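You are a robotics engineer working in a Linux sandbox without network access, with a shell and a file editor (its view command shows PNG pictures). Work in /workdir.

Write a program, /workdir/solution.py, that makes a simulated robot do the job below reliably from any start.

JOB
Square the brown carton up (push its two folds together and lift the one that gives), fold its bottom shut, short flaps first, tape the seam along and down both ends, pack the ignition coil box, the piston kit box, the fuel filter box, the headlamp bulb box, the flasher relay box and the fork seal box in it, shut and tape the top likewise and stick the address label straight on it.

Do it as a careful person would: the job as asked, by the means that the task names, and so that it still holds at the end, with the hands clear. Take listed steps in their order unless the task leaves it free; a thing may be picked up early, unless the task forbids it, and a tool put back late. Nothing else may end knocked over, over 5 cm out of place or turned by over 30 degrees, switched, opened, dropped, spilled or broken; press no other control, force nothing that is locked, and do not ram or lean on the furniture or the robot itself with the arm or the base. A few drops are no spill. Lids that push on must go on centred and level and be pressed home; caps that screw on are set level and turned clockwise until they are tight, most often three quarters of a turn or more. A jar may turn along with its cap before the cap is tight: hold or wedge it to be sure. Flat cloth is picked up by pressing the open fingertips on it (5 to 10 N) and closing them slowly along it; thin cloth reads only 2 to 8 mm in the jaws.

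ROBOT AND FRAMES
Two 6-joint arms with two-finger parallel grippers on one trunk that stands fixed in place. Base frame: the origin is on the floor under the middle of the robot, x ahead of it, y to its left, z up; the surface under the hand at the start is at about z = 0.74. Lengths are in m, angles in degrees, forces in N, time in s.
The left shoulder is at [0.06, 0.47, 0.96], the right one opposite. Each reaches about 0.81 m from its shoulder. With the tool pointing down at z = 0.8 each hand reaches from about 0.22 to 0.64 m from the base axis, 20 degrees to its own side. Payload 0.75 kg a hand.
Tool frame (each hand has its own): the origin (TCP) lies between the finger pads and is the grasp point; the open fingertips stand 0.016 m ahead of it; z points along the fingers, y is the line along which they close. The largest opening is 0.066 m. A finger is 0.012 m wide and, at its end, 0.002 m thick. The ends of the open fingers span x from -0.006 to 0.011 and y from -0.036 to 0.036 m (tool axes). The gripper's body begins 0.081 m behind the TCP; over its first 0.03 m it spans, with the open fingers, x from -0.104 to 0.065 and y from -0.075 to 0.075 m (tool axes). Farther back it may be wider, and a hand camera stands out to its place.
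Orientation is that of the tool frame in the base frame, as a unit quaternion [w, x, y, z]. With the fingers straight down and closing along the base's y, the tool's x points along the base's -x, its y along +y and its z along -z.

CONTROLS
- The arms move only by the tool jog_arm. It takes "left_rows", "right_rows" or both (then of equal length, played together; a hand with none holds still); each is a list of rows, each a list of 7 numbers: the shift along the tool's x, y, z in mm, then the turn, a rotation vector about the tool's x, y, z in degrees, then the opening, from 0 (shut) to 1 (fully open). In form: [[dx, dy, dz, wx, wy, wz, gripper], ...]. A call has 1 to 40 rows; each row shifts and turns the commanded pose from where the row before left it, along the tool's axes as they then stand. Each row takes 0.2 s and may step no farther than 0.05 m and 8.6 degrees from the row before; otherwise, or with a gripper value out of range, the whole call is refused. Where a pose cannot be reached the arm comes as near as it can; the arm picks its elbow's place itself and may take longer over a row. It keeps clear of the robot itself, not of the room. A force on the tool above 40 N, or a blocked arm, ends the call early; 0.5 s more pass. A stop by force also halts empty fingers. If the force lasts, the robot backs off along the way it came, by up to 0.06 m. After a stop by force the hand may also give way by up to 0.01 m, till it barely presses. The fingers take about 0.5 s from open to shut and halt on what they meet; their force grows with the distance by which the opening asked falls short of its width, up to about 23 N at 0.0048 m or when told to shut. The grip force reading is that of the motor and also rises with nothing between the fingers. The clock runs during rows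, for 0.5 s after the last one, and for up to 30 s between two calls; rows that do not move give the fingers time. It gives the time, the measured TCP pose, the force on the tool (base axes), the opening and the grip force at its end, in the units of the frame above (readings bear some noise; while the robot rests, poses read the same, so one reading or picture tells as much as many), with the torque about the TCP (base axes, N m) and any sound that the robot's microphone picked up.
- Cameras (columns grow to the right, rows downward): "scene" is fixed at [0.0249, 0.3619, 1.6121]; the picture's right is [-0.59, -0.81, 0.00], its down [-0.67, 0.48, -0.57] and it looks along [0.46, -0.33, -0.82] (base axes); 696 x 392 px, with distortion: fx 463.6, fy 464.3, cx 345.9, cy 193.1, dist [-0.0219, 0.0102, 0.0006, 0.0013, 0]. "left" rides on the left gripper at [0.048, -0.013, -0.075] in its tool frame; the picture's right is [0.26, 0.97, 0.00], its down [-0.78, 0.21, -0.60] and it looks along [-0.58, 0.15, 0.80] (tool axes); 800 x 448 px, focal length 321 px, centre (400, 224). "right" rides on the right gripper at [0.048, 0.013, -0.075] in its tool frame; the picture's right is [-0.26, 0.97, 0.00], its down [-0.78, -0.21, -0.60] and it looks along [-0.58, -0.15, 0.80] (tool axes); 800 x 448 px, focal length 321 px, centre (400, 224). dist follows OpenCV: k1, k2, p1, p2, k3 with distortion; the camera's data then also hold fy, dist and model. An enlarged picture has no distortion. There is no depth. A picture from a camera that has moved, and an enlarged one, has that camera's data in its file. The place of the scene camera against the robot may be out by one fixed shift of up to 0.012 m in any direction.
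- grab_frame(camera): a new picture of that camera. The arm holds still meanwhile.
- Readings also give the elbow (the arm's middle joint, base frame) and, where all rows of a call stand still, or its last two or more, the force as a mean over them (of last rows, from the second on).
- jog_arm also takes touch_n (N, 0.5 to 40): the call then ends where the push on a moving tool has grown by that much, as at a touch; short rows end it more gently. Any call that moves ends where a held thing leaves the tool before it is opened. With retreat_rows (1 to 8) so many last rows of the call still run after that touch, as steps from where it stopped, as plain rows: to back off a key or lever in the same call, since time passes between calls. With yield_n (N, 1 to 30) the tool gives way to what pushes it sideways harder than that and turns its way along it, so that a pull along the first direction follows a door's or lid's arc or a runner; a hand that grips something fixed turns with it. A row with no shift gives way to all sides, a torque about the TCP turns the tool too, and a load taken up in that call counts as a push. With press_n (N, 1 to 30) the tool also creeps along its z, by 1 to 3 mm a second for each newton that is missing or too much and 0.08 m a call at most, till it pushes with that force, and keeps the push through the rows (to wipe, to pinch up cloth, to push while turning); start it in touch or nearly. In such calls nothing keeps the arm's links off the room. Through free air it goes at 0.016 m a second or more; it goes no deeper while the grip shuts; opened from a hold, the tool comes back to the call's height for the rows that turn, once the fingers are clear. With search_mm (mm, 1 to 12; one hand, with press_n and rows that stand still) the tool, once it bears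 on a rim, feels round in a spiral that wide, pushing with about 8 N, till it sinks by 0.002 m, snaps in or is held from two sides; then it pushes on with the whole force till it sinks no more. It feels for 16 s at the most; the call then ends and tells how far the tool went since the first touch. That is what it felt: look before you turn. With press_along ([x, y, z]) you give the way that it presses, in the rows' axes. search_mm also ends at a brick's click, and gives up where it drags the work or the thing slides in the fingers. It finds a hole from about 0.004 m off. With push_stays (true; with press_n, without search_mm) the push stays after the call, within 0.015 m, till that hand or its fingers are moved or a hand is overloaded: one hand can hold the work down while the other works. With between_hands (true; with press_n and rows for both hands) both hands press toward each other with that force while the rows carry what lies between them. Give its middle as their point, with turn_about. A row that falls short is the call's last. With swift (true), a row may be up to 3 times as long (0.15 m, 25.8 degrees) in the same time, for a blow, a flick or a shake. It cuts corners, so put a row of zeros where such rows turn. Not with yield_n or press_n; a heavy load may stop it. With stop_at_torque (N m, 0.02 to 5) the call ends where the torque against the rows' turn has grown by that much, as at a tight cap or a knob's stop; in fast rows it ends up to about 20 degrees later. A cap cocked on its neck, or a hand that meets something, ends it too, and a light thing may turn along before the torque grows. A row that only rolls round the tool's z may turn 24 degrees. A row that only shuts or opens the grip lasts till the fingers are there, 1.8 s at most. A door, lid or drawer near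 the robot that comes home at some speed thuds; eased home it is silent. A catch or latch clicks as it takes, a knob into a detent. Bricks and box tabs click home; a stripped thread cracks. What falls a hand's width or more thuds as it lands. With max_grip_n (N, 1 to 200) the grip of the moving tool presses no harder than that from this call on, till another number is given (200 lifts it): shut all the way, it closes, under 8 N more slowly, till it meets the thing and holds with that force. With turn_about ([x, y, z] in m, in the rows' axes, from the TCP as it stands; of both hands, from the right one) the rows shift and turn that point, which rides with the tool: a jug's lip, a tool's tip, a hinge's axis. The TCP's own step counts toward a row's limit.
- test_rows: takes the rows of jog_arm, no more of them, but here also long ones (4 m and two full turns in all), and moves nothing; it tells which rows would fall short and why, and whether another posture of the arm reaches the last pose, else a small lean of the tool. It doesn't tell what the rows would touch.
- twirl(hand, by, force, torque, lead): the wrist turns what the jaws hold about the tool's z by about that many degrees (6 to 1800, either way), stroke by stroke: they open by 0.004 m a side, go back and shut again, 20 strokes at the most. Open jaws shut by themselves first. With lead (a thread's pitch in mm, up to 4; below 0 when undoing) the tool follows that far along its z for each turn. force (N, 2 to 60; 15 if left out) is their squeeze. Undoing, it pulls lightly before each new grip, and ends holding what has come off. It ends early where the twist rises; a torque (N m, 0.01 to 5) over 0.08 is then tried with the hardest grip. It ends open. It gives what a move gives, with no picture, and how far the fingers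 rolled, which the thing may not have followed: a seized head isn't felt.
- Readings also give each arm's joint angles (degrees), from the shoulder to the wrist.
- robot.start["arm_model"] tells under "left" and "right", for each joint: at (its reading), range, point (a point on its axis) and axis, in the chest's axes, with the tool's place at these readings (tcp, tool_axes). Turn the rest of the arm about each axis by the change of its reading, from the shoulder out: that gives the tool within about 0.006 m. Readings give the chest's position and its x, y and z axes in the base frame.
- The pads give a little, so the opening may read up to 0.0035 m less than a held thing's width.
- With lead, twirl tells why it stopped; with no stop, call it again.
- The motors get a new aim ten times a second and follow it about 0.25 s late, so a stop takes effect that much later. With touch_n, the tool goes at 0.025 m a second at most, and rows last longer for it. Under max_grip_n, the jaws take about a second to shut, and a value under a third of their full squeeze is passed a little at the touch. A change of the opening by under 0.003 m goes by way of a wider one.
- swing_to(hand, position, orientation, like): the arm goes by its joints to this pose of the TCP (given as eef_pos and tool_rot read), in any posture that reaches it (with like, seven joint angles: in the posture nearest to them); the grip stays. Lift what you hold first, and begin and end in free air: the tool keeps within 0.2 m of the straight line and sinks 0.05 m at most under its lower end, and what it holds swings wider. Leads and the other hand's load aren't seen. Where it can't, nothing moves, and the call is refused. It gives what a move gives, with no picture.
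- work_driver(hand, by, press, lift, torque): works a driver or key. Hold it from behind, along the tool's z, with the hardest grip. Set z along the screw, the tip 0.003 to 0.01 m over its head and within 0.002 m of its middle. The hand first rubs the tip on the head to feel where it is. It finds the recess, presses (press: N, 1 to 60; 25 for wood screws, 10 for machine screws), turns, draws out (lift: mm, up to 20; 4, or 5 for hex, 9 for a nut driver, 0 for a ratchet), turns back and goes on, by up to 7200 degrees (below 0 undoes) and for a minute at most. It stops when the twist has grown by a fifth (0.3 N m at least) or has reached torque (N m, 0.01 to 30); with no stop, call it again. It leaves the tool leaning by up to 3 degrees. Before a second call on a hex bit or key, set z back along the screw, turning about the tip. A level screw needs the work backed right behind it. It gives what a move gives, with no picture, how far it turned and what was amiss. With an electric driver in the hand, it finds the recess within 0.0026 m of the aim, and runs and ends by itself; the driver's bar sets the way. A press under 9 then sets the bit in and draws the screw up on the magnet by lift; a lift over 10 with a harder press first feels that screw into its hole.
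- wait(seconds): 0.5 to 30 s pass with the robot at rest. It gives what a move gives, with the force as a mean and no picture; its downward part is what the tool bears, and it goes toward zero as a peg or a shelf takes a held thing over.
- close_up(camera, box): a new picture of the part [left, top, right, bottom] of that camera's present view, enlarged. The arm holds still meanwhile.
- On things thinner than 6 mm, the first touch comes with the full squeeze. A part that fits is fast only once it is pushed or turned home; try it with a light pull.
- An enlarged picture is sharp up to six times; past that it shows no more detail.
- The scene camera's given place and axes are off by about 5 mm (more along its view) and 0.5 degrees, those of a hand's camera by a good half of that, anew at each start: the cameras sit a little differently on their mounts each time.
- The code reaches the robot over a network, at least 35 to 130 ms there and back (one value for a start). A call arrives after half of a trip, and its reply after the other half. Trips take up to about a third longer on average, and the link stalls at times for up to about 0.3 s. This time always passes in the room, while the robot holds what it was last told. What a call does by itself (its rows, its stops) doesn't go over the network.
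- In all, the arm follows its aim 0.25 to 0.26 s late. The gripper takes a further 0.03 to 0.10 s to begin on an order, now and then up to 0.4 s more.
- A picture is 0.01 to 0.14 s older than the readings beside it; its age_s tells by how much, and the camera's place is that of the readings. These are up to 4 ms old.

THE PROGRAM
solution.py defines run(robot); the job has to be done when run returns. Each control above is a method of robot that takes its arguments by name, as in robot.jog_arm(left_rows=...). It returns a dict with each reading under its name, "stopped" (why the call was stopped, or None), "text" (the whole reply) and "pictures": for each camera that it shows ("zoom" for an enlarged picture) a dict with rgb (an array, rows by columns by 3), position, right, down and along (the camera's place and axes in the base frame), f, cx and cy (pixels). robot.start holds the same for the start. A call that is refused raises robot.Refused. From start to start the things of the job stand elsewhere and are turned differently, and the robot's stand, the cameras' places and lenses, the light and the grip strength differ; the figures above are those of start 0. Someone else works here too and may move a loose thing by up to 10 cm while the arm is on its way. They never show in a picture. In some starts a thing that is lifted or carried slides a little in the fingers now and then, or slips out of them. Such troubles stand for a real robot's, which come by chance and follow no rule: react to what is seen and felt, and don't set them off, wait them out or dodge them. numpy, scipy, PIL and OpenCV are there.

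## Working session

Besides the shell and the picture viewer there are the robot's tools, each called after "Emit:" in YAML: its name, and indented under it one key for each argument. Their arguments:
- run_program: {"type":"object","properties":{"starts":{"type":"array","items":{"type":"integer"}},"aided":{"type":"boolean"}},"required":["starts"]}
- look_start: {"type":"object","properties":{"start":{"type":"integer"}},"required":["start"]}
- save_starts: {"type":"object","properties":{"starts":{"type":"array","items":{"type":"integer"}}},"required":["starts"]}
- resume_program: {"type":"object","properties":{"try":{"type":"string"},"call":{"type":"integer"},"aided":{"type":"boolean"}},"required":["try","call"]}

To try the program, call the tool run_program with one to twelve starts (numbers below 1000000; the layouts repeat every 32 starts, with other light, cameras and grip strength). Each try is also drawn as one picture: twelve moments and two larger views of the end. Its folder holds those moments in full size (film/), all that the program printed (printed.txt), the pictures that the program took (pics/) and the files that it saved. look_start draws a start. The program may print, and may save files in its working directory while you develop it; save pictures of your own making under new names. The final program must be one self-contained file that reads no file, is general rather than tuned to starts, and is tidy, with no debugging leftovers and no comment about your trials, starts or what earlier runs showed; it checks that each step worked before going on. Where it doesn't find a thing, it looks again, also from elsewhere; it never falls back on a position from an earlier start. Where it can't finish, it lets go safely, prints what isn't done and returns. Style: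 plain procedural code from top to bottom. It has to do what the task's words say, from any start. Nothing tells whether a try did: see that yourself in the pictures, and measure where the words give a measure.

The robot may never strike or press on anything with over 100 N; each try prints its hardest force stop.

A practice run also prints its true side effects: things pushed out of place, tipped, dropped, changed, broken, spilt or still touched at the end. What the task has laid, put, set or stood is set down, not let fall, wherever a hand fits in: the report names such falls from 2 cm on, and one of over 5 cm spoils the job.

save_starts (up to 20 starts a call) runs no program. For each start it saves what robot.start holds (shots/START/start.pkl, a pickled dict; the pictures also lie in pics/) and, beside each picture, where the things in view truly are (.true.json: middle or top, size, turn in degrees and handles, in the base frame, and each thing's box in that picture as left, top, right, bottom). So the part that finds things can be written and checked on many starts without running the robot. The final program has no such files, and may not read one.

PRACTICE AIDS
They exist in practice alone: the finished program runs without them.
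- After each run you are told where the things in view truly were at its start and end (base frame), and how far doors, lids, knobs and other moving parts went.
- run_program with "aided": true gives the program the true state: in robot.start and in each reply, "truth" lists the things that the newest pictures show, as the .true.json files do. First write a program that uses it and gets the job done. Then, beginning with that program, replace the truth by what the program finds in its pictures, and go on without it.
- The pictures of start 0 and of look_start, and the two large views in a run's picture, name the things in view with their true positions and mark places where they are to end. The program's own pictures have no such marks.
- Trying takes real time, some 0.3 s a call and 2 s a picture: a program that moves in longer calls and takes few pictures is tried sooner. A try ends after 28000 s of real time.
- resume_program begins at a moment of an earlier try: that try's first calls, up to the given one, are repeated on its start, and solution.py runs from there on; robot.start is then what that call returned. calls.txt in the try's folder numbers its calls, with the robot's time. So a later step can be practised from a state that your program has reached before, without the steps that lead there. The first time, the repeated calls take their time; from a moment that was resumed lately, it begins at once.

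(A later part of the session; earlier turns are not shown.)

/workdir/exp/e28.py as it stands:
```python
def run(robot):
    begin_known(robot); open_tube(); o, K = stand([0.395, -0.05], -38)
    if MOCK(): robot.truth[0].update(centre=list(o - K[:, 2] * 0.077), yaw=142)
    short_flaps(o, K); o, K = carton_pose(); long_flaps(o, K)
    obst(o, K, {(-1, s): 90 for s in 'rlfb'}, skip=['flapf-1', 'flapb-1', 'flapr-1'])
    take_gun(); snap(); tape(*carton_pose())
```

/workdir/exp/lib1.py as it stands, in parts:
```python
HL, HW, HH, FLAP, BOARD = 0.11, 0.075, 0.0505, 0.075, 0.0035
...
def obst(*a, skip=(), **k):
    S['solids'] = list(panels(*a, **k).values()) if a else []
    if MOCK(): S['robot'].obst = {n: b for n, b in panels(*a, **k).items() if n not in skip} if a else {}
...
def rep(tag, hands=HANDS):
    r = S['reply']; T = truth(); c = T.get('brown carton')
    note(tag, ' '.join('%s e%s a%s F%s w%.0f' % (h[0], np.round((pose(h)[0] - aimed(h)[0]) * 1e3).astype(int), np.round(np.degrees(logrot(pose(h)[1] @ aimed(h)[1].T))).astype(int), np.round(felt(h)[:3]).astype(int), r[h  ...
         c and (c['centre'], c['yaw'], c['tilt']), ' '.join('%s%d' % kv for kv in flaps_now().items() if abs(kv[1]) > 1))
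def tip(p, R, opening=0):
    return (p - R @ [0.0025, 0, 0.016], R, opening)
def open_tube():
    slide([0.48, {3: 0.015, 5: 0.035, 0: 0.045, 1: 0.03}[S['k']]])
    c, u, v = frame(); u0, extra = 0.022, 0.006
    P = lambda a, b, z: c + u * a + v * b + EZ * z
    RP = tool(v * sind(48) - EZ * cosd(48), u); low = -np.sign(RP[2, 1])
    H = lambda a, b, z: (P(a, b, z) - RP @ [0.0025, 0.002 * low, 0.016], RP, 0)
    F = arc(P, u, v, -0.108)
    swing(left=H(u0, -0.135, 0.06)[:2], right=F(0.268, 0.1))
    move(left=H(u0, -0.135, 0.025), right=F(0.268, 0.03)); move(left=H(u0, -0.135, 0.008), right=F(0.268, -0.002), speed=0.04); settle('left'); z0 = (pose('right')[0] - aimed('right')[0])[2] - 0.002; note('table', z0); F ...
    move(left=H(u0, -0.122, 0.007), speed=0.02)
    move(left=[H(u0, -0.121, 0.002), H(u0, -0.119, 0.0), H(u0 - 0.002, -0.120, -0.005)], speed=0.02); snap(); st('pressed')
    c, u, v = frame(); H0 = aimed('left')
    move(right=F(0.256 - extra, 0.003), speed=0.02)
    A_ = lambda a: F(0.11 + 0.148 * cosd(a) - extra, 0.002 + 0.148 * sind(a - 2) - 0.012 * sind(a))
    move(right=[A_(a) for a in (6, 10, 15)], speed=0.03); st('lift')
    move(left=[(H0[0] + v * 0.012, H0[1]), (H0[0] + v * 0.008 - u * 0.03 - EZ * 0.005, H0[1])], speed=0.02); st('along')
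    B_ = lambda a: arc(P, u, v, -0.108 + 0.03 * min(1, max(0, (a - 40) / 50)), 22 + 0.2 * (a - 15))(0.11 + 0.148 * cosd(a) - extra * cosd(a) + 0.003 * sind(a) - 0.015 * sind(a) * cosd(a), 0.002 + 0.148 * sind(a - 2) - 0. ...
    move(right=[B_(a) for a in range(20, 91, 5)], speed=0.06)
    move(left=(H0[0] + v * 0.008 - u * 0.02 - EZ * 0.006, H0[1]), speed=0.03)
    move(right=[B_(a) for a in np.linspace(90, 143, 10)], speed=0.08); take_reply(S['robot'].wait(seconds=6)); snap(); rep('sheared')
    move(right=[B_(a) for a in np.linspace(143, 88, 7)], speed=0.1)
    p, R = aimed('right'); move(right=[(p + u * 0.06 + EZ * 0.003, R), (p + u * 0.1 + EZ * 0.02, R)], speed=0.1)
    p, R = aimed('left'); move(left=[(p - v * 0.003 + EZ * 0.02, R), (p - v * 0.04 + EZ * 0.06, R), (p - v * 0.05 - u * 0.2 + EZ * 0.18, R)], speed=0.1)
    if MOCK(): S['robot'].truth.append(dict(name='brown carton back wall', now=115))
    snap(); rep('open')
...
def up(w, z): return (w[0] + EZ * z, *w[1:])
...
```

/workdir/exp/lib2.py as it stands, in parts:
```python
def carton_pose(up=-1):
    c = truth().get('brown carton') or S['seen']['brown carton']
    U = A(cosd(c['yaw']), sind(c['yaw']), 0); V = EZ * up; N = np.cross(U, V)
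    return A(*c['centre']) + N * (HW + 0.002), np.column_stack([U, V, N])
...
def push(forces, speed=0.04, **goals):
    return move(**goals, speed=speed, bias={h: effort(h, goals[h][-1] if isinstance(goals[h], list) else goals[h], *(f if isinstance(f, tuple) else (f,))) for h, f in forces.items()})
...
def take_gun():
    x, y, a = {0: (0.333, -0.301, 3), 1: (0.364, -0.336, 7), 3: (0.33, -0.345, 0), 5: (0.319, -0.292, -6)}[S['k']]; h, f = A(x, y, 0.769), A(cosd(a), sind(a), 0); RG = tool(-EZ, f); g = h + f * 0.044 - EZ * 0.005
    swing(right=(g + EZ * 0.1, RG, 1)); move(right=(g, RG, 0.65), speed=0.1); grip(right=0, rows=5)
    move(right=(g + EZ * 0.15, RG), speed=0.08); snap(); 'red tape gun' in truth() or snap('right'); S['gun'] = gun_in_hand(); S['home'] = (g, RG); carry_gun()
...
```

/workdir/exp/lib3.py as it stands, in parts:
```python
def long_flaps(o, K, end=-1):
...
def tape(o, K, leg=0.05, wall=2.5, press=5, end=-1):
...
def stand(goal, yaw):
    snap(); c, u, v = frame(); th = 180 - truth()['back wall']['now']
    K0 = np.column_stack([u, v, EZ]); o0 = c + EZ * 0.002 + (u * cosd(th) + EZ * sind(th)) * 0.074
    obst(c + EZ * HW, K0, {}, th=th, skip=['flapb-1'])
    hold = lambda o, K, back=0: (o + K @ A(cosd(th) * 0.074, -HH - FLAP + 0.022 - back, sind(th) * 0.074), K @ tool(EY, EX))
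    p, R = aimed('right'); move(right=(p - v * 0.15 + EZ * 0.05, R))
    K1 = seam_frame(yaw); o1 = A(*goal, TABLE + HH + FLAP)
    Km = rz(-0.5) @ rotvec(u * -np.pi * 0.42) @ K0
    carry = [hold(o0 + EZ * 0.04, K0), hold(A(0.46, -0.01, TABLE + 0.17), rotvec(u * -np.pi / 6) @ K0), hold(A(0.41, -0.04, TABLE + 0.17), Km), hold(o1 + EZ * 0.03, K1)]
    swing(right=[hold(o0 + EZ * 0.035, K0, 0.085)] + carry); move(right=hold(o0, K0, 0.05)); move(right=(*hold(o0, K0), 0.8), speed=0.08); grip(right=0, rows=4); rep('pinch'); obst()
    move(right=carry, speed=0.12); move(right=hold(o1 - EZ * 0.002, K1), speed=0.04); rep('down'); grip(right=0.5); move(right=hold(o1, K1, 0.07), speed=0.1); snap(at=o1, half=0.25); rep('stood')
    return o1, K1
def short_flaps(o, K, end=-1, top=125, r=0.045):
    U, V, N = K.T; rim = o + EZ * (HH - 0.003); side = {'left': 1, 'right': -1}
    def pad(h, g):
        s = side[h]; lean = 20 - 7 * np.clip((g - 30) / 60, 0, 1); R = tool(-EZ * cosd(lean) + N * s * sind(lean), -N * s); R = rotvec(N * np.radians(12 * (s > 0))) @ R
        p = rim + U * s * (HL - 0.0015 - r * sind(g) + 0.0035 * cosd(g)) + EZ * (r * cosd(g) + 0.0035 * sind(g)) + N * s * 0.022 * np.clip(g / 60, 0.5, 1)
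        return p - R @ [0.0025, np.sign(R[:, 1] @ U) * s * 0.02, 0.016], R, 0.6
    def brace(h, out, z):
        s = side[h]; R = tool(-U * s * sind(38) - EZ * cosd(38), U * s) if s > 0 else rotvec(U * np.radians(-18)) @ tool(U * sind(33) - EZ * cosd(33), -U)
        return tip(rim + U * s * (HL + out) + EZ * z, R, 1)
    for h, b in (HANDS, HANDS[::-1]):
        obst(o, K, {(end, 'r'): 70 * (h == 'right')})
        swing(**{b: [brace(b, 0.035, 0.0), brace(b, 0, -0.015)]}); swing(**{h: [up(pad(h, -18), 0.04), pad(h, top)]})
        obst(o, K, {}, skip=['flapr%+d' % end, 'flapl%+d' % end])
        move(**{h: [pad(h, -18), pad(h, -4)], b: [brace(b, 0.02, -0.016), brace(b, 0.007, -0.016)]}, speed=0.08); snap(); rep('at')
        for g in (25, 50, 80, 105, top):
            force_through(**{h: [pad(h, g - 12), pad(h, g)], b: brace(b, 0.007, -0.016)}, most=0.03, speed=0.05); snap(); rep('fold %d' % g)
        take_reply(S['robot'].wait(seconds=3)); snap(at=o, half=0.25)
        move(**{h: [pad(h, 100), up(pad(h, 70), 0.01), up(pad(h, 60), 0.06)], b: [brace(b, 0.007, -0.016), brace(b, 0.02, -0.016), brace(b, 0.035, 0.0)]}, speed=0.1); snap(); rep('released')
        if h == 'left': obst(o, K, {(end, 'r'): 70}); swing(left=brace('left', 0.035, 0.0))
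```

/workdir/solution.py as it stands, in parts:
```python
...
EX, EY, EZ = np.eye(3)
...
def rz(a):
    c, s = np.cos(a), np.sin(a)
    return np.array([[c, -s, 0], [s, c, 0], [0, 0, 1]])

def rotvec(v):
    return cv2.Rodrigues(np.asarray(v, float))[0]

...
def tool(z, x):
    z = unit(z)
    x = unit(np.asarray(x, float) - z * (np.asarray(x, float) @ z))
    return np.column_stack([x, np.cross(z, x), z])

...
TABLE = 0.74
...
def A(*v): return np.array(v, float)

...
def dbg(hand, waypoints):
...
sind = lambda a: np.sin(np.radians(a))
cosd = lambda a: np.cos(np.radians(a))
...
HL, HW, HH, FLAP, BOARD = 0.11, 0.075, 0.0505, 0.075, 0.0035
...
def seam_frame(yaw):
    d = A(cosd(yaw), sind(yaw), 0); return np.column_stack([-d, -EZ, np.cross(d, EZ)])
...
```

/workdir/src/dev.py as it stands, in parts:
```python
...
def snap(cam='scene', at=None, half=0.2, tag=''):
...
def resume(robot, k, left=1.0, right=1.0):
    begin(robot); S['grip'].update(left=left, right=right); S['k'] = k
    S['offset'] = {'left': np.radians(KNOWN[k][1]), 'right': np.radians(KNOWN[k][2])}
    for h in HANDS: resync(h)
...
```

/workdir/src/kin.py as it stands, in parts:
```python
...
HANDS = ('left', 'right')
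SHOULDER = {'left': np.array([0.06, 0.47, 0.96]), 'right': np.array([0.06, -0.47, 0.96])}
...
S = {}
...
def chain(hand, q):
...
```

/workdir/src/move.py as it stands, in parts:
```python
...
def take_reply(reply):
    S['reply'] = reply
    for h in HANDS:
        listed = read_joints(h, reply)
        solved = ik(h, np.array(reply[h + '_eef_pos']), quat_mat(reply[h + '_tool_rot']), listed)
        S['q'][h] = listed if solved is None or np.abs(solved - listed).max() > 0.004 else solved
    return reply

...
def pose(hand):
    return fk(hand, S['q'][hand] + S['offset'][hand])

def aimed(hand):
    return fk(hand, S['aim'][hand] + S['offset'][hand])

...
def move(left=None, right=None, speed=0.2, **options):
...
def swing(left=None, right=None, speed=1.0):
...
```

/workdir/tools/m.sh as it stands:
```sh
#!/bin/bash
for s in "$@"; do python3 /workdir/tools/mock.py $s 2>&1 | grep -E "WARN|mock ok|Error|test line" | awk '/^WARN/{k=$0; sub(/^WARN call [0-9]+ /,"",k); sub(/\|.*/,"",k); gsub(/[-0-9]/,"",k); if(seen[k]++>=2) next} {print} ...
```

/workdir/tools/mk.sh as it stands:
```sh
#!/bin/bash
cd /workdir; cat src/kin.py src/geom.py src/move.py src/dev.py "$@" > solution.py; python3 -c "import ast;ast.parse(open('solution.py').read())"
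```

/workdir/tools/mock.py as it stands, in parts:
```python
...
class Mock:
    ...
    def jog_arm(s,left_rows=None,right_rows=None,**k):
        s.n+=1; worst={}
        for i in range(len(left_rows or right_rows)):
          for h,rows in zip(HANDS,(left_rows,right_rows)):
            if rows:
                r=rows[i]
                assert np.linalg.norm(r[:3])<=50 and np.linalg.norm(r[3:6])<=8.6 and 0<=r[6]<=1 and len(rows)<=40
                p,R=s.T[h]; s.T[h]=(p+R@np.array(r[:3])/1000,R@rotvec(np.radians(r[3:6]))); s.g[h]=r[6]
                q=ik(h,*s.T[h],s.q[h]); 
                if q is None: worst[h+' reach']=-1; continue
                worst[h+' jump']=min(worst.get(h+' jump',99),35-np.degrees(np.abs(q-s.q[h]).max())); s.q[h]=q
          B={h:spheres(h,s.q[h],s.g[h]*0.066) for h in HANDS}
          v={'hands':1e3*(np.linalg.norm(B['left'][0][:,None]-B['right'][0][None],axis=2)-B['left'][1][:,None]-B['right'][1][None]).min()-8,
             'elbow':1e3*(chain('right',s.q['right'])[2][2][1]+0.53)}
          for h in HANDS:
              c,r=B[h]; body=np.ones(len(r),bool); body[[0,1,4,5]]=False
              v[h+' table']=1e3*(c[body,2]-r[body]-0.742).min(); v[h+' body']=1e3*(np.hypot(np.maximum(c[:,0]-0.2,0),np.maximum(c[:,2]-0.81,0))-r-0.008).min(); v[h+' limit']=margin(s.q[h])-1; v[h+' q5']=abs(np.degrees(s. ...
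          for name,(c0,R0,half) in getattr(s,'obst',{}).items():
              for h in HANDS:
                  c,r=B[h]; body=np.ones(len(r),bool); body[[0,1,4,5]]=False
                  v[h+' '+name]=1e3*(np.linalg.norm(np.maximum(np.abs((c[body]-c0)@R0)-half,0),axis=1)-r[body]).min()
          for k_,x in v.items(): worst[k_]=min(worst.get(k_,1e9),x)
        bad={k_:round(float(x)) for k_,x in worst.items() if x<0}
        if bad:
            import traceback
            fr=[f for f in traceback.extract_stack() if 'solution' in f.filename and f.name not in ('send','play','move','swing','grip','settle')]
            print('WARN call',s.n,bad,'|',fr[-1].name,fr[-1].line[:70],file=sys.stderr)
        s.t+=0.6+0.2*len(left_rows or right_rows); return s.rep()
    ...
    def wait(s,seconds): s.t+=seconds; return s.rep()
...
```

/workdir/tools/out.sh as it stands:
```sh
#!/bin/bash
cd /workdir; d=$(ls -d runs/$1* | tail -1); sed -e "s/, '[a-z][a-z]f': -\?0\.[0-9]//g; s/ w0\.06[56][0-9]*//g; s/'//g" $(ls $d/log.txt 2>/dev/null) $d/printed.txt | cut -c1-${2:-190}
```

```bash
cd /workdir; cat > /tmp/t1.py <<'EOF'
import runpy,sys
g=runpy.run_path('/workdir/solution.py'); globals().update(g)
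for yaw,cy in ((-87,0.039),(-93,0.05),(-90,0.0)):
  for gam in (0,25):
    u=A(cosd(yaw),sind(yaw),0); v=np.cross(EZ,u); th=90; c=A(0.496,cy,0.74)
    K0 = np.column_stack([u, v, EZ]); o0 = c + EZ * 0.076
    G = tool([-sind(gam), cosd(gam), 0], [cosd(gam), sind(gam), 0])
    hold = lambda o, K, back=0: (o + K @ (A(0, -HH - FLAP + 0.022,0.074)-G[:,2]*back), K @ G)
    K1 = seam_frame(-38); o1 = A(0.395,-0.05, TABLE + HH + FLAP)
    Km = rz(-0.5) @ rotvec(u * -np.pi * 0.42) @ K0
    carry = [hold(o0 + EZ * 0.04, K0), hold(A(0.46, -0.01, TABLE + 0.17), rotvec(u * -np.pi / 6) @ K0), hold(A(0.41, -0.04, TABLE + 0.17), Km), hold(o1 + EZ * 0.03, K1)]
    dbg('right',[hold(o0 + EZ * 0.035, K0, 0.085)]+carry)
EOF
python3 /tmp/t1.py 2>&1 | cut -c10-
```

```text
 right [[84 48 -7 -96 83 40] [75 50 -14 -101 75 37] [69 27 -13 -63 62 1] None None]
 right [[84 48 -7 84 -83 -140] [75 50 -14 79 -75 -143] [69 27 -13 117 -62 -179] None None]
 right [[78 34 23 54 -69 -116] [69 40 8 50 -60 -121] [62 15 7 105 -28 -168] [48 23 -22 173 -61 -197] [62 23 -17 155 -88 -79]]
 right [[78 34 23 -126 69 64] [69 40 8 -130 60 59] [62 15 7 -75 28 12] [48 23 -22 -7 61 -17] [62 23 -17 -25 88 101]]
 right [[85 57 -26 -91 88 30] [76 58 -31 -95 80 28] [70 32 -21 -62 70 1] None None]
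 right [[85 57 -26 89 -88 -150] [76 58 -31 85 -80 -152] [70 32 -21 118 -70 -179] None None]
 right [[81 39 12 -115 71 55] [72 44 -2 -120 62 50] [64 18 3 -73 36 14] [49 23 -21 -10 61 -9] [62 23 -17 -25 88 101]]
 right [[81 39 12 65 -71 -125] [72 44 -2 60 -62 -130] [64 18 3 107 -36 -166] [49 23 -21 170 -61 -189] [62 23 -17 155 -88 -79]]
 right [[84 45 -2 -94 86 43] [74 47 -6 -100 78 41] [69 29 -17 -63 66 1] None None]
 right [[84 45 -2 86 -86 -137] [74 47 -6 80 -78 -139] [69 29 -17 117 -66 -179] None None]
 right [[78 31 29 57 -72 -115] [69 37 15 51 -63 -119] [63 17 6 106 -32 -167] [49 23 -21 172 -61 -193] [62 23 -17 155 -88 -79]]
 right [[78 31 29 -123 72 65] [69 37 15 -129 63 61] [63 17 6 -74 32 13] [49 23 -21 -8 61 -13] [62 23 -17 -25 88 101]]
```

```bash
cd /workdir; sed -i 's/A(0.46, -0.01, TABLE + 0.17)/A(0.45, -0.05, TABLE + 0.17)/; s/A(0.41, -0.04, TABLE + 0.17)/A(0.385, -0.07, TABLE + 0.17)/' exp/lib3.py /tmp/t1.py; sed -i 's/for gam in (0,25)/for gam in (0,)/' /tmp/t1.py; sed -i "s/th = 180 - truth()\['back wall'\]\['now'\]/T = truth(); th = 180 - T['back wall']['now'] if 'back wall' in T else T['right wall']['now']/" exp/lib3.py;  tools/mk.sh exp/lib0.py exp/lib1.py exp/lib2.py exp/lib3.py exp/e28.py; python3 /tmp/t1.py 2>&1 | cut -c10-; tools/m.sh 3 | tail -1; tools/out.sh 051_start5 150 | head -8
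```

```text
 right [[84 48 -7 -96 83 40] [75 50 -14 -101 75 37] [68 20 -1 -66 59 5] [51 34 -44 -14 96 -15] [51 21 -17 0 86 89]]
 right [[84 48 -7 84 -83 -140] [75 50 -14 79 -75 -143] [68 20 -1 114 -59 -175] [51 34 -44 166 -96 -195] [51 21 -17 180 -86 -91]]
 right [[85 57 -26 -91 88 30] [76 58 -31 -95 80 28] [69 24 -7 -64 67 6] [51 34 -44 -14 97 -9] [51 21 -17 0 86 89]]
 right [[85 57 -26 89 -88 -150] [76 58 -31 85 -80 -152] [69 24 -7 116 -67 -174] [51 34 -44 166 -97 -189] [51 21 -17 180 -86 -91]]
 right [[84 45 -2 -94 86 43] [74 47 -6 -100 78 41] [69 21 -4 -65 63 6] [51 34 -44 -14 96 -12] [51 21 -17 0 86 89]]
 right [[84 45 -2 86 -86 -137] [74 47 -6 80 -78 -139] [69 21 -4 115 -63 -174] [51 34 -44 166 -96 -192] [51 21 -17 180 -86 -91]]
mock ok, t=256
10    carton ([0.487, 0.036, 0.742], -90.0, 0) {bw: 178.0}
24 table 0.0041147107014382085
28 pressed l e[ 0 -7 10] F[-3  2 14] r e[-1 -1 -1] F[ 2  1 -2] c([0.488, 0.036, 0.742], -90.0, 0) th[2.0]
31 lift l e[ 2 -6 10] F[-1  0 14] r e[ 2 -7 -3] F[-1 -3 -5] c([0.488, 0.036, 0.742], -90.0, 0) th[12.199999999999989]
34 along l e[  1 -10  15] F[ 2 -5  5] r e[ 1 -3 -2] F[-2 -1 -3] c([0.489, 0.039, 0.742], -90.0, 0) th[12.5]
49 sheared l e[13 -1 16] a[-1 -2  1] F[ 0 -3 -9] w0 r e[ 7 -4 10] a[ 1  0 -1] F[ 4  8 -9] w66 ([0.496, 0.055, 0.742], -87.0, 0) rb3 rw135 bb-1 bw45
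57 open l e[-1 -1 -1] a[0 0 0] F[-2  2  2] w0 r e[-1 -1 -1] a[0 0 0] F[ 1  1 -2] w66 ([0.496, 0.055, 0.742], -87.0, 0) rb1 rw90 bb-1 lw90
Traceback (most recent call last):
```

```bash
cd /workdir; sed -i 's/np.linspace(90, 143, 10)/np.linspace(90, 138, 10)/; s/np.linspace(143, 88, 7)/np.linspace(138, 88, 7)/' exp/lib1.py; tools/mk.sh exp/lib0.py exp/lib1.py exp/lib2.py exp/lib3.py exp/e28.py
```

```text
(no output)
```

Emit:
run_program:
  starts: [3,5]
  aided: true

```text
start 3: the program crashed; ended at 218 s after 153 calls; force stops 4, the hardest at 48 N; side effects: post gun is still touched; picture: runs/052_start3/film.png
truly, at the start (base frame, m): brown carton middle [0.426, 0.034, 0.742], turned -91.0 degrees; ignition coil box middle [0.537, 0.35, 0.764], turned -94.0 degrees; brown carton inside top [0.382, 0.035, 0.818], turned -91.0 degrees; piston kit box middle [0.353, 0.382, 0.765], turned -92.0 degrees; fuel filter box middle [0.444, 0.37, 0.762], turned -99.0 degrees; headlamp bulb box middle [0.433, 0.26, 0.763], turned -93.0 degrees; flasher relay box middle [0.526, 0.241, 0.763], turned -100.0 degrees; fork seal box middle [0.342, 0.276, 0.756], turned -98.0 degrees; address label middle [0.415, -0.481, 0.815], turned -84.0 degrees; brown carton back bottom flap middle [0.334, -0.113, 0.751], turned to 0.0 degrees (shut 90.0, open 0.0); brown carton right bottom flap middle [0.337, -0.149, 0.744], turned to -0.0 degrees (shut 90.0, open 0.0); brown carton front bottom flap middle [0.338, 0.036, 0.742], turned to 0.0 degrees (shut 90.0, open 0.0); brown carton left bottom flap middle [0.342, 0.071, 0.748], turned to 0.0 degrees (shut 90.0, open 0.0); brown carton back wall middle [0.423, -0.116, 0.751], turned to 178.0 degrees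 (shut 90.0, open 0.0); order tray middle [0.438, 0.315, 0.746], turned -96.0 degrees; new pad pin middle [0.537, 0.508, 0.766], turned 35.0 degrees
truly, at the end (base frame, m): brown carton middle [0.404, -0.026, 0.866], turned 171.0 degrees; ignition coil box middle [0.537, 0.35, 0.764], turned -94.0 degrees; brown carton inside top [0.392, -0.102, 0.911], turned 171.0 degrees; piston kit box middle [0.353, 0.382, 0.765], turned -92.0 degrees; fuel filter box middle [0.444, 0.37, 0.762], turned -99.0 degrees; headlamp bulb box middle [0.433, 0.26, 0.763], turned -93.0 degrees; flasher relay box middle [0.526, 0.241, 0.763], turned -100.0 degrees; fork seal box middle [0.342, 0.276, 0.756], turned -98.0 degrees; address label middle [0.415, -0.481, 0.815], turned -84.0 degrees; red tape gun middle [0.418, -0.329, 0.871], turned 0.0 degrees; brown carton front bottom flap middle [0.404, -0.027, 0.955], turned to 1.4 degrees (shut 90.0, open 0.0); brown carton right bottom flap middle [0.313, -0.09, 0.93], turned to 64.3 degrees (shut 90.0, open 0.0); brown carton right wall middle [0.279, -0.084, 0.866], turned to 88.2 degrees (shut 90.0, open 0.0); brown carton front top flap middle [0.403, -0.03, 0.778], turned to 6.0 degrees (shut 90.0, open 0.0); brown carton right top flap middle [0.279, -0.084, 0.781], turned to -0.9 degrees (shut 90.0, open 0.0); brown carton back wall middle [0.375, -0.177, 0.866], turned to 91.8 degrees (shut 90.0, open 0.0)
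truly, parts that move: brown carton back bottom flap turns from 90 (shut) to 0 (open) degrees: 0 at the start, -2.7 to 5.2 on the way, -0.3 at the end; brown carton right bottom flap turns from 90 (shut) to 0 (open) degrees: -0 at the start, -0 to 113.7 on the way, 64.3 at the end; brown carton front bottom flap turns from 90 (shut) to 0 (open) degrees: 0 at the start, -3.1 to 4.6 on the way, 1.4 at the end; brown carton left bottom flap turns from 90 (shut) to 0 (open) degrees: 0 at the start, -0.2 to 78 on the way, 42.4 at the end; brown carton back wall turns from 90 (shut) to 0 (open) degrees: 178 at the start, 45.6 to 178 on the way, 91.8 at the end; brown carton left wall turns from 90 (shut) to 0 (open) degrees: 2 at the start, 2 to 134.4 on the way, 88.2 at the end; brown carton left top flap turns from 90 (shut) to 0 (open) degrees: 0 at the start, 0 to 0 on the way, 0 at the end; brown carton back top flap turns from 90 (shut) to 0 (open) degrees: 0 at the start, -5.6 to 0 on the way, -5.6 at the end
Traceback (most recent call last):
  File "solution.py", line 697, in run
    take_gun(); snap(); tape(*carton_pose())
                        ~~~~^^^^^^^^^^^^^^^^
  File "solution.py", line 651, in tape
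    swing(right=[gun_at(K, top - U * (E + 0.045) + EZ * 0.01, -12), gun_at(K, top, 0), gun_at(K, top + U * E, 55)], speed=0.7); snap(); S['gun'] = gun_in_hand()
    ~~~~~^^^^^^^^^^^^^^^^^^^^^^^^^^^^^^^^^^^^^^^^^^^^^^^^^^^^^^^^^^^^^^^^^^^^^^^^^^^^^^^^^^^^^^^^^^^^^^^^^^^^^^^^^^^^^^^^^^^^^
  File "solution.py", line 277, in swing
    raise ValueError('%s hand cannot reach %s' % (hand, np.round(waypoints[0][0], 3)))
ValueError: right hand cannot reach [ 0.623 -0.129  1.12 ]

start 5: the program crashed; ended at 219 s after 154 calls; force stops 5, the hardest at 56 N; side effects: post carton front bottom is still touched; picture: runs/052_start5/film.png
truly, at the start (base frame, m): brown carton middle [0.41, 0.05, 0.742], turned -90.0 degrees; ignition coil box middle [0.526, 0.341, 0.764], turned -87.0 degrees; brown carton inside top [0.365, 0.05, 0.818], turned -90.0 degrees; piston kit box middle [0.339, 0.352, 0.765], turned -85.0 degrees; fuel filter box middle [0.431, 0.35, 0.762], turned -92.0 degrees; headlamp bulb box middle [0.433, 0.24, 0.763], turned -86.0 degrees; flasher relay box middle [0.528, 0.231, 0.763], turned -93.0 degrees; fork seal box middle [0.34, 0.246, 0.756], turned -91.0 degrees; address label middle [0.455, -0.461, 0.815], turned -93.0 degrees; new pad pin middle [0.487, 0.508, 0.766], turned 35.0 degrees; order tray middle [0.432, 0.295, 0.746], turned -89.0 degrees; new brake pad middle [0.55, 0.485, 0.783], turned -90.0 degrees; pad holder middle [0.525, 0.51, 0.753], turned -90.0 degrees; new brake pad middle [0.55, 0.535, 0.783], turned -90.0 degrees; brown carton back bottom flap middle [0.321, -0.1, 0.751], turned to 0.0 degrees (shut 90.0, open 0.0); brown carton front bottom flap middle [0.321, 0.05, 0.742], turned to 0.0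 degrees (shut 90.0, open 0.0)
truly, at the end (base frame, m): brown carton middle [0.302, -0.109, 0.945], turned 170.0 degrees; ignition coil box middle [0.526, 0.341, 0.764], turned -87.0 degrees; brown carton inside top [0.293, -0.185, 0.9], turned 170.0 degrees; piston kit box middle [0.339, 0.352, 0.765], turned -85.0 degrees; fuel filter box middle [0.431, 0.35, 0.762], turned -92.0 degrees; headlamp bulb box middle [0.433, 0.24, 0.763], turned -86.0 degrees; flasher relay box middle [0.528, 0.231, 0.763], turned -93.0 degrees; fork seal box middle [0.34, 0.246, 0.756], turned -91.0 degrees; address label middle [0.455, -0.461, 0.815], turned -93.0 degrees; brown carton front top flap middle [0.319, -0.034, 0.9], turned to 3.2 degrees (shut 90.0, open 0.0); brown carton left bottom flap middle [0.368, -0.224, 0.923], turned to 42.0 degrees (shut 90.0, open 0.0); brown carton back bottom flap middle [0.277, -0.259, 0.855], turned to 0.6 degrees (shut 90.0, open 0.0); brown carton left wall middle [0.408, -0.165, 0.888], turned to 87.4 degrees (shut 90.0, open 0.0); brown carton front bottom flap middle [0.285, -0.184, 0.989], turned to -1.5 degrees (shut 90.0, open 0.0); brown carton left top flap middle [0.425, -0.093, 0.847], turned to -0.0 degrees (shut 90.0, open 0.0); brown carton right top flap middle [0.206, -0.055, 0.827], turned to 1.5 degrees (shut 90.0, open 0.0)
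truly, parts that move: brown carton back bottom flap turns from 90 (shut) to 0 (open) degrees: 0 at the start, -5.2 to 5.3 on the way, 0.6 at the end; brown carton front bottom flap turns from 90 (shut) to 0 (open) degrees: 0 at the start, -5.1 to 3.9 on the way, -1.5 at the end; brown carton left wall turns from 90 (shut) to 0 (open) degrees: 2 at the start, 2 to 135 on the way, 87.4 at the end; brown carton left bottom flap turns from 90 (shut) to 0 (open) degrees: 0 at the start, 0 to 80.5 on the way, 42 at the end; brown carton back wall turns from 90 (shut) to 0 (open) degrees: 178 at the start, 45 to 178 on the way, 90.7 at the end; brown carton right bottom flap turns from 90 (shut) to 0 (open) degrees: -0 at the start, -0 to 114.1 on the way, 64.9 at the end; brown carton left top flap turns from 90 (shut) to 0 (open) degrees: 0 at the start, 0 to 0 on the way, -0 at the end; brown carton back top flap turns from 90 (shut) to 0 (open) degrees: 0 at the start, 0 to 0 on the way, 0 at the end
Traceback (most recent call last):
  File "solution.py", line 697, in run
    take_gun(); snap(); tape(*carton_pose())
                        ~~~~^^^^^^^^^^^^^^^^
  File "solution.py", line 651, in tape
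    swing(right=[gun_at(K, top - U * (E + 0.045) + EZ * 0.01, -12), gun_at(K, top, 0), gun_at(K, top + U * E, 55)], speed=0.7); snap(); S['gun'] = gun_in_hand()
    ~~~~~^^^^^^^^^^^^^^^^^^^^^^^^^^^^^^^^^^^^^^^^^^^^^^^^^^^^^^^^^^^^^^^^^^^^^^^^^^^^^^^^^^^^^^^^^^^^^^^^^^^^^^^^^^^^^^^^^^^^^
  File "solution.py", line 280, in swing
    path = [q - S['offset'][hand] for q in joint_steps(route(hand, start, end), 0.09 * speed)]
                                                       ~~~~~^^^^^^^^^^^^^^^^^^
  File "solution.py", line 267, in route
    raise ValueError('no free way for the %s hand' % hand)
ValueError: no free way for the right hand
```

```bash
cd /workdir; for r in 052_start3 052_start5; do tools/out.sh $r 165 | grep -v '^ \|^Trace' | sed -n '6,28p'; echo; done; ls runs/052_start3/s*.jpg | wc -l
```

```text
49 sheared l e[ 7 -6 14] a[-1 -1  0] F[ 1 -2 -8] w0 r e[2 2 1] a[0 0 0] F[-1 -2  3] w66 ([0.493, 0.035, 0.742], -88.0, 0) bb-1 bw45 lw134
57 open l e[-2  1 -1] a[0 0 0] F[ 3 -2 -3] w0 r e[ 0 -1 -1] a[0 0 0] F[ 1  1 -1] w66 ([0.493, 0.035, 0.742], -88.0, 0) rb1 rw89 bb-1 lw89 bw90
68 pinch l e[-2  2 -1] a[0 0 0] F[ 3 -1 -3] w0 r e[2 4 4] a[ 0 -1  1] F[-3 -4 -2] w3 ([0.493, 0.035, 0.742], -88.0, 0) bb3 bw89 rb1 lw90 rw90
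76 down l e[-2  3  0] a[0 0 0] F[ 3 -2 -3] w0 r e[-2  4  5] a[1 0 0] F[ 1  0 -6] w2 ([0.443, 0.013, 0.866], 141.0, 90) bw91 rb1 rw88 lw88
79 stood l e[-2  3  0] a[0 0 0] F[ 3 -1 -2] w0 r e[0 2 2] a[0 0 0] F[ 2  1 -4] w34 ([0.443, 0.013, 0.866], 141.0, 90) rb1 bw91 rw88 lw88
97 at l e[-1  0 -1] a[0 0 0] F[-1  2  1] w40 r e[ 0  1 -1] a[0 0 0] F[-1 -1  0] w66 ([0.443, 0.014, 0.867], 142.0, 90) rb2 lw88 rw88
98 fold 25 l e[-5  0  0] a[0 0 0] F[ 3 -2  1] w40 r e[ 6 -8  0] a[ 0  0 -1] F[-4  0 -1] w66 ([0.45, 0.007, 0.866], 142.0, 90) rb12 lw88 rw88 bw91
100 fold 50 l e[1 1 0] a[0 0 0] F[ 3 -1 -1] w41 r e[ 7 -9  2] a[ 0  0 -1] F[-5  4 -4] w66 ([0.45, 0.005, 0.866], 143.0, 90) rb46 lw87 rw87
102 fold 80 l e[ 4 -1  1] a[0 0 1] F[ 2  0 -3] w40 r e[-7  9  2] a[0 0 1] F[-4  1 -1] w66 ([0.43, 0.02, 0.866], 146.0, 90) lw87 rb83 bw92 rw87
104 fold 105 l e[ 2  2 -3] a[0 0 0] F[ 0  0 -1] w40 r e[-8  8  3] a[0 0 1] F[ 0  0 -3] w66 ([0.428, 0.022, 0.866], 145.0, 90) rb104 lw87 bw92 rw87
105 fold 125 l e[2 1 2] a[0 0 0] F[ 0 -1 -4] w40 r e[2 2 4] a[ 0 -1  0] F[ 0  0 -5] w66 ([0.427, 0.023, 0.866], 145.0, 90) rb113 lw87 bw92 rw87
111 released l e[-1  0  0] a[0 0 0] F[0 0 1] w40 r e[-1 -1 -2] a[0 0 0] F[0 0 0] w66 ([0.425, 0.024, 0.866], 145.0, 90) lw87 rb64 bw92
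124 stopped right hand out of reach, approached as far as the arm can: row 19 (row 19: the arm is stretched; short by 0.006 m and 1.0 degrees)
132 at l e[-3 -1  0] a[0 0 0] F[0 1 2] w66 r e[ 3  2 25] a[ 2 -2  0] F[  7   7 -23] w40 ([0.439, 0.012, 0.874], 145.0, 90) rw86 lb33 rb64 lw86
134 fold 25 l e[ 2 -1  0] a[0 0 0] F[0 0 2] w66 r e[ 4 -7 -2] a[-1  0  0] F[  4   6 -15] w40 ([0.442, 0.008, 0.866], 145.0, 90) lb23 rw86 rb64 lw86
136 fold 50 l e[-4 -1 -2] a[0 1 0] F[ 2 -1  4] w66 r e[ 11 -11  -5] a[-1  0 -1] F[-5  3 -3] w41 ([0.441, 0.015, 0.866], 146.0, 90) lb40 rw86 rb64 lw86 bb-1
138 fold 80 l e[-4 -1 -3] a[0 0 0] F[ 4 -3  7] w66 r e[ 13 -11   6] a[ 0 -1 -1] F[-4  7 -9] w41 ([0.442, 0.018, 0.866], 146.0, 90) lb63 rw86 rb64 lw86 fb-2 bb-2
139 fold 105 l e[-2  0 -4] a[0 0 0] F[ 4  0 15] w66 r e[15 -7 21] a[ 1 -3 -1] F[  0  11 -30] w43 ([0.447, 0.022, 0.867], 145.0, 90) lb71 rw86 rb64 lw86 fb-2 bb-1
141 stopped stopped in row 1 (right hand): the force on the tool passed its limit at 41 N (the readings are from after the stop); the commanded pose is now the me
143 fold 125 l e[ 0 -1  1] a[0 0 0] F[ 0  0 -2] w66 r e[0 0 0] a[0 0 0] F[0 0 0] w43 ([0.453, 0.025, 0.866], 145.0, 90) lb77 rw87 rb64 lw87 fb-1 bb-1 bw92
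148 released l e[-1  0 -1] a[0 0 0] F[ 1 -2 -1] w66 r e[-1  0  0] a[0 0 0] F[ 0  0 -1] w40 ([0.437, 0.026, 0.866], 145.0, 90) rw87 rb64 lb42 fb-1 bb-1 lw87
160 shorts down l e[2 0 2] a[0 0 0] F[ 0 -1 -2] w0 r e[ 1  6 15] a[ 1 -2  1] F[  3   3 -21] w61 ([0.44, 0.029, 0.866], 145.0, 90) bb-1 rb67 bw92 lb47 rw87 lw87
161 left 0 l e[ 2 -2  4] a[-1  0  0] F[-1 -2 -9] w0 r e[ 1  6 15] a[ 1 -2  1] F[  2   2 -21] w61 ([0.44, 0.029, 0.866], 145.0, 90) bb-1 rb67 bw92 lb47 rw87 lw87

49 sheared l e[ 9 -4 16] a[-1 -2  0] F[  0  -2 -10] w0 r e[2 0 1] a[0 0 0] F[-1  0  0] w66 ([0.496, 0.047, 0.742], -89.0, 0) rb2 rw135 bb-1 bw45
57 open l e[-1 -1  0] a[0 0 0] F[0 0 1] w0 r e[ 0 -1 -1] a[0 0 0] F[0 0 0] w66 ([0.496, 0.047, 0.742], -89.0, 0) rb1 rw90 bb-1 lw90
68 pinch l e[-2  1 -1] a[0 0 0] F[0 1 2] w0 r e[1 4 6] a[ 0 -1  0] F[-1 -2 -4] w3 ([0.496, 0.047, 0.742], -89.0, 0) bb3 bw88 rb1 lw91 rw91
76 down l e[-2  1 -1] a[0 0 0] F[0 0 2] w0 r e[-1  3  5] a[1 0 0] F[ 1  0 -7] w2 ([0.446, 0.015, 0.866], 142.0, 90) bw91 rb1 rw89 lw89
80 stood l e[-2  1 -1] a[0 0 0] F[0 0 2] w0 r e[-2  0 -2] a[0 1 0] F[0 0 3] w34 ([0.446, 0.015, 0.866], 142.0, 90) rb1 bw91 lw88
98 at l e[ 0  1 -1] a[0 0 0] F[0 0 0] w40 r e[-1  2 -2] a[0 0 0] F[1 0 1] w66 ([0.444, 0.017, 0.866], 142.0, 90) rb1 lw88 rw88
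99 fold 25 l e[-7 -2  1] a[ 0  0 -1] F[ 3 -2  0] w41 r e[ 6 -7  0] a[ 0  0 -1] F[-3  0 -1] w66 ([0.451, 0.007, 0.867], 144.0, 90) rb11 lw86 rw86
102 fold 50 l e[1 0 1] a[0 0 0] F[ 3 -2 -3] w41 r e[ 6 -8  3] a[ 0  0 -1] F[-4  4 -4] w66 ([0.452, 0.007, 0.866], 145.0, 90) rb46 lw86 rw86
103 fold 80 l e[ 3 -2  3] a[-1 -1  0] F[ 2 -1 -4] w40 r e[-1  3  4] a[ 0 -1  1] F[-3  4 -5] w66 ([0.435, 0.016, 0.866], 146.0, 90) rb83 lw87 bb-1 bw92 rw87
105 fold 105 l e[ 2  2 -4] a[0 0 0] F[ 0  2 -2] w40 r e[-11  14   4] a[0 0 1] F[-1 -1 -2] w66 ([0.427, 0.025, 0.866], 146.0, 90) lw87 rb107 bb-1 bw92 rw87
107 fold 125 l e[3 2 3] a[0 0 0] F[ 0  0 -3] w40 r e[-2  1 -2] a[0 0 0] F[-2 -2 -3] w66 ([0.426, 0.026, 0.866], 146.0, 90) rb114 lw87 bw92 bb-1 rw87
112 released l e[-1  0 -1] a[0 0 0] F[ 1 -1  1] w40 r e[ 0  0 -2] a[0 0 0] F[0 0 1] w66 ([0.425, 0.027, 0.866], 146.0, 90) lw87 bb-1 rb65 bw92
130 at l e[-1  3 -2] a[0 0 0] F[0 0 1] w66 r e[ 0  0 13] a[ 1 -1  0] F[  4   3 -12] w40 ([0.439, 0.012, 0.866], 145.0, 90) lb18 rw86 rb64 lw86 bb-1
131 fold 25 l e[ 0 -1  1] a[0 0 0] F[ 1 -1  1] w66 r e[ 4 -4  1] a[0 0 0] F[  3   5 -14] w40 ([0.441, 0.01, 0.866], 146.0, 90) lb21 rw86 rb64 lw86 bb-1
133 fold 50 l e[-2 -2  0] a[0 0 0] F[ 1 -1  2] w66 r e[ 12 -14  -5] a[-1  0 -2] F[-5  3 -1] w41 ([0.441, 0.013, 0.866], 146.0, 90) lb38 rw86 rb64 lw86 bb-1
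135 fold 80 l e[-3 -1 -2] a[0 0 0] F[ 4 -3  5] w66 r e[ 16 -13   9] a[ 0 -1 -1] F[ -5   7 -11] w42 ([0.443, 0.019, 0.866], 147.0, 90) lb57 rw86 rb64 lw86 fb-1 bb-2
137 fold 105 l e[-2  0 -2] a[0 0 0] F[ 6 -4  3] w66 r e[19 -6 25] a[ 2 -3  0] F[ -2   9 -32] w43 ([0.447, 0.025, 0.866], 147.0, 90) lb64 rw86 rb64 lw86 fb-2 bb-2
139 stopped stopped in row 1 (right hand): the force on the tool passed its limit at 40 N (the readings are from after the stop); the commanded pose is now the me
141 fold 125 l e[0 0 0] a[0 0 0] F[0 0 1] w66 r e[-2  2  1] a[0 0 0] F[ 1  0 -1] w44 ([0.453, 0.025, 0.866], 145.0, 90) lb78 rw87 rb64 lw87 fb-1 bb-1
146 released l e[0 0 0] a[0 0 0] F[ 0 -1  0] w66 r e[-1  1 -1] a[0 0 0] F[ 0 -1  1] w40 ([0.437, 0.027, 0.866], 145.0, 90) rb64 rw87 lb42 fb-1 bb-1 lw87
158 shorts down l e[0 1 5] a[-1  0  0] F[ 1 -1 -3] w0 r e[ 2 -3 -3] a[0 0 0] F[-1  0 -3] w66 ([0.439, 0.031, 0.866], 145.0, 90) bb-2 bw92 fb-1 rb81 lb31 lw87 rw87
159 left 0 l e[ 0 -1  7] a[-1  0  0] F[ -1  -1 -10] w0 r e[ 2 -3 -3] a[0 0 0] F[-1 -1 -3] w66 ([0.439, 0.031, 0.866], 145.0, 90) bb-2 bw92 fb-1 rb81 lb31 lw87 rw87
160 left 15 l e[5 6 8] a[0 0 0] F[  1  -7 -12] w0 r e[ 3 -4 -3] a[-1  0  0] F[-1  0 -3] w66 ([0.435, 0.025, 0.866], 145.0, 90) bb2 fb1 bw92 rb81 lb31 lw87 rw87

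44
```

```bash
cd /workdir; python3 - <<'EOF'
s=open('/workdir/exp/lib3.py').read()
i=s.index("def short_flaps(")
s=s[:i]+'''def short_flaps(end=-1, top=125, r=0.045):
    side = {'left': 1, 'right': -1}
    for h, b in (HANDS, HANDS[::-1]):
        snap(); o, K = carton_pose(end); U, V, N = K.T; rim = o + EZ * (HH - 0.003); s = side[h]
        def pad(g, shift=0.0):
            lean = 20 - 7 * np.clip((g - 30) / 60, 0, 1); R = rotvec(N * np.radians(12 * (s > 0))) @ tool(-EZ * cosd(lean) + N * s * sind(lean), -N * s)
            return tip(rim + U * (shift + s * (HL - 0.0015 - r * sind(g) + 0.0055 * cosd(g))) + EZ * (r * cosd(g) + 0.0035 * sind(g)) + N * s * 0.022 * np.clip(g / 60, 0.3, 1), R)
        def brace(out, z=-0.016):
            R = tool(-U * sind(38) - EZ * cosd(38), U) if s < 0 else rotvec(U * np.radians(-18)) @ tool(U * sind(33) - EZ * cosd(33), -U)
            return tip(rim - U * s * (HL + 0.006 + out) + EZ * z, R, 1)
        obst(o, K, {(end, 'r'): 70 * (h == 'right')})
        swing(**{b: [brace(0.025, -0.008), brace(0)]}); swing(**{h: [pad(-20, s * 0.018), pad(top)]})
        obst(o, K, {}, skip=['flapr%+d' % end, 'flapl%+d' % end])
        move(**{h: pad(-20), b: brace(0)}, speed=0.08); snap(); rep('at')
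        shift = 0.0
        for g in (0, 25, 50, 75, 100, top):
            f = (0.15 + 0.0006 * g) / r * (0.6 if g < 10 else 1)
            push({h: -(U * s * cosd(g) + EZ * sind(g)) * f, b: U * s * max(0, cosd(g)) * f * 0.8}, 0.05, **{h: [pad(g - 12, shift), pad(g, shift)], b: brace(0)}); snap(); rep('fold %d' % g)
            shift = (pose(b)[0] - aimed(b)[0]) @ U
        take_reply(S['robot'].wait(seconds=3)); snap(at=o, half=0.25)
        move(**{h: [pad(100, shift), up(pad(65, shift), 0.005), up(pad(30, shift + s * 0.02), 0.01)], b: [brace(0), brace(0.015), brace(0.025, -0.008)]}, speed=0.1); snap(); rep('released')
'''
open('/workdir/exp/lib3.py','w').write(s)
s=open('/workdir/tools/mock.py').read()
s=s.replace("v[h+' limit']=","v[h+' stretch']=1e3*(0.596-np.linalg.norm(chain(h,s.q[h])[2][3]-SHOULDER[h])); v[h+' limit']=")
open('/workdir/tools/mock.py','w').write(s)
EOF
sed -i 's/short_flaps(o, K); o, K = carton_pose()/short_flaps(); o, K = carton_pose()/' exp/e28.py
tools/mk.sh exp/lib0.py exp/lib1.py exp/lib2.py exp/lib3.py exp/e28.py; tools/m.sh 3 | grep -v 'table\|q5'; grep -n "close_up" runs/052_start3/calls.txt | head -3; sed -n '38,48p' runs/052_start3/calls.txt
```

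```text
WARN call 8 {'left body': -2} | open_tube move(left=H(u0, -0.135, 0.025), right=F(0.268, 0.03)); move(left=H(u0,
WARN call 9 {'left body': -2} | open_tube move(left=H(u0, -0.135, 0.025), right=F(0.268, 0.03)); move(left=H(u0,
WARN call 57 {'right flapb-1': -2} | push return move(**goals, speed=speed, bias={h: effort(h, goals[h][-1] if i
WARN call 58 {'right flapb-1': -2} | push return move(**goals, speed=speed, bias={h: effort(h, goals[h][-1] if i
WARN call 61 {'left wallf': -3, 'right flapb-1': -2} | push return move(**goals, speed=speed, bias={h: effort(h, goals[h][-1] if i
mock ok, t=252
41:41 79.0 s close_up
62:62 109.0 s close_up
90:90 146.3 s close_up
38 76.3 s jog_arm
39 77.6 s jog_arm
40 79.0 s jog_arm
41 79.0 s close_up
42 86.8 s jog_arm
43 95.3 s jog_arm
44 96.7 s jog_arm
45 96.7 s grab_frame
46 97.7 s jog_arm
47 98.4 s jog_arm
48 98.5 s grab_frame
```

```bash
cd /workdir; cat > exp/e29.py <<'EOF'
def run(robot):
    resume(robot, 3, 0, 0.5)
    short_flaps(); o, K = carton_pose(); long_flaps(o, K)
    obst(o, K, {(-1, s): 90 for s in 'rlfb'}, skip=['flapf-1', 'flapb-1', 'flapr-1'])
    take_gun(); snap(); tape(*carton_pose())
EOF
tools/mk.sh exp/lib0.py exp/lib1.py exp/lib2.py exp/lib3.py exp/e29.py
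```

```text
(no output)
```

Emit:
resume_program:
  try: "052_start3"
  call: 41
  aided: true

```text
start 3: the program ran to its end; ended at 260 s after 157 calls; force stops 0; side effects: post carton front bottom is still touched; post gun is still touched; picture: runs/053_start3/film.png
truly, at the start (base frame, m): brown carton middle [0.426, 0.034, 0.742], turned -91.0 degrees; ignition coil box middle [0.537, 0.35, 0.764], turned -94.0 degrees; brown carton inside top [0.382, 0.035, 0.818], turned -91.0 degrees; piston kit box middle [0.353, 0.382, 0.765], turned -92.0 degrees; fuel filter box middle [0.444, 0.37, 0.762], turned -99.0 degrees; headlamp bulb box middle [0.433, 0.26, 0.763], turned -93.0 degrees; flasher relay box middle [0.526, 0.241, 0.763], turned -100.0 degrees; fork seal box middle [0.342, 0.276, 0.756], turned -98.0 degrees; address label middle [0.415, -0.481, 0.815], turned -84.0 degrees; brown carton back bottom flap middle [0.334, -0.113, 0.751], turned to 0.0 degrees (shut 90.0, open 0.0); brown carton right bottom flap middle [0.337, -0.149, 0.744], turned to -0.0 degrees (shut 90.0, open 0.0); brown carton front bottom flap middle [0.338, 0.036, 0.742], turned to 0.0 degrees (shut 90.0, open 0.0); brown carton left bottom flap middle [0.342, 0.071, 0.748], turned to 0.0 degrees (shut 90.0, open 0.0); brown carton back wall middle [0.423, -0.116, 0.751], turned to 178.0 degrees (shut 90.0, open 0.0); order tray middle [0.438, 0.315, 0.746], turned -96.0 degrees; new pad pin middle [0.537, 0.508, 0.766], turned 35.0 degrees
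truly, at the end (base frame, m): brown carton middle [0.431, 0.01, 0.866], turned 145.0 degrees; ignition coil box middle [0.537, 0.35, 0.764], turned -94.0 degrees; brown carton inside top [0.387, -0.053, 0.911], turned 145.0 degrees; piston kit box middle [0.353, 0.382, 0.765], turned -92.0 degrees; fuel filter box middle [0.444, 0.37, 0.762], turned -99.0 degrees; headlamp bulb box middle [0.433, 0.26, 0.763], turned -93.0 degrees; flasher relay box middle [0.526, 0.241, 0.763], turned -100.0 degrees; fork seal box middle [0.342, 0.276, 0.756], turned -98.0 degrees; address label middle [0.415, -0.481, 0.815], turned -84.0 degrees; brown carton right bottom flap middle [0.323, -0.01, 0.913], turned to 90.0 degrees (shut 90.0, open 0.0); brown carton front bottom flap middle [0.409, -0.021, 0.917], turned to 90.3 degrees (shut 90.0, open 0.0); red tape gun middle [0.23, 0.046, 1.136], turned -59.0 degrees; brown carton right wall middle [0.293, 0.013, 0.866], turned to 87.7 degrees (shut 90.0, open 0.0); brown carton back bottom flap middle [0.36, -0.081, 0.917], turned to 90.1 degrees (shut 90.0, open 0.0); brown carton back wall middle [0.338, -0.112, 0.866], turned to 92.3 degrees (shut 90.0, open 0.0); brown carton front top flap middle [0.431, 0.01, 0.778], turned to 0.7 degrees (shut 90.0, open 0.0)
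truly, parts that move: brown carton back bottom flap turns from 90 (shut) to 0 (open) degrees: 0 at the start, -9.8 to 90.3 on the way, 90.1 at the end; brown carton right bottom flap turns from 90 (shut) to 0 (open) degrees: -0 at the start, -0.1 to 123 on the way, 90 at the end; brown carton front bottom flap turns from 90 (shut) to 0 (open) degrees: 0 at the start, -1.5 to 90.3 on the way, 90.3 at the end; brown carton left bottom flap turns from 90 (shut) to 0 (open) degrees: 0 at the start, -0.2 to 132 on the way, 90 at the end; brown carton back wall turns from 90 (shut) to 0 (open) degrees: 178 at the start, 45.6 to 178 on the way, 92.3 at the end; brown carton left wall turns from 90 (shut) to 0 (open) degrees: 2 at the start, 2 to 134.4 on the way, 87.6 at the end; brown carton left top flap turns from 90 (shut) to 0 (open) degrees: 0 at the start, 0 to 0 on the way, 0 at the end; brown carton back top flap turns from 90 (shut) to 0 (open) degrees: 0 at the start, -1.2 to 0 on the way, -1.2 at the end
```

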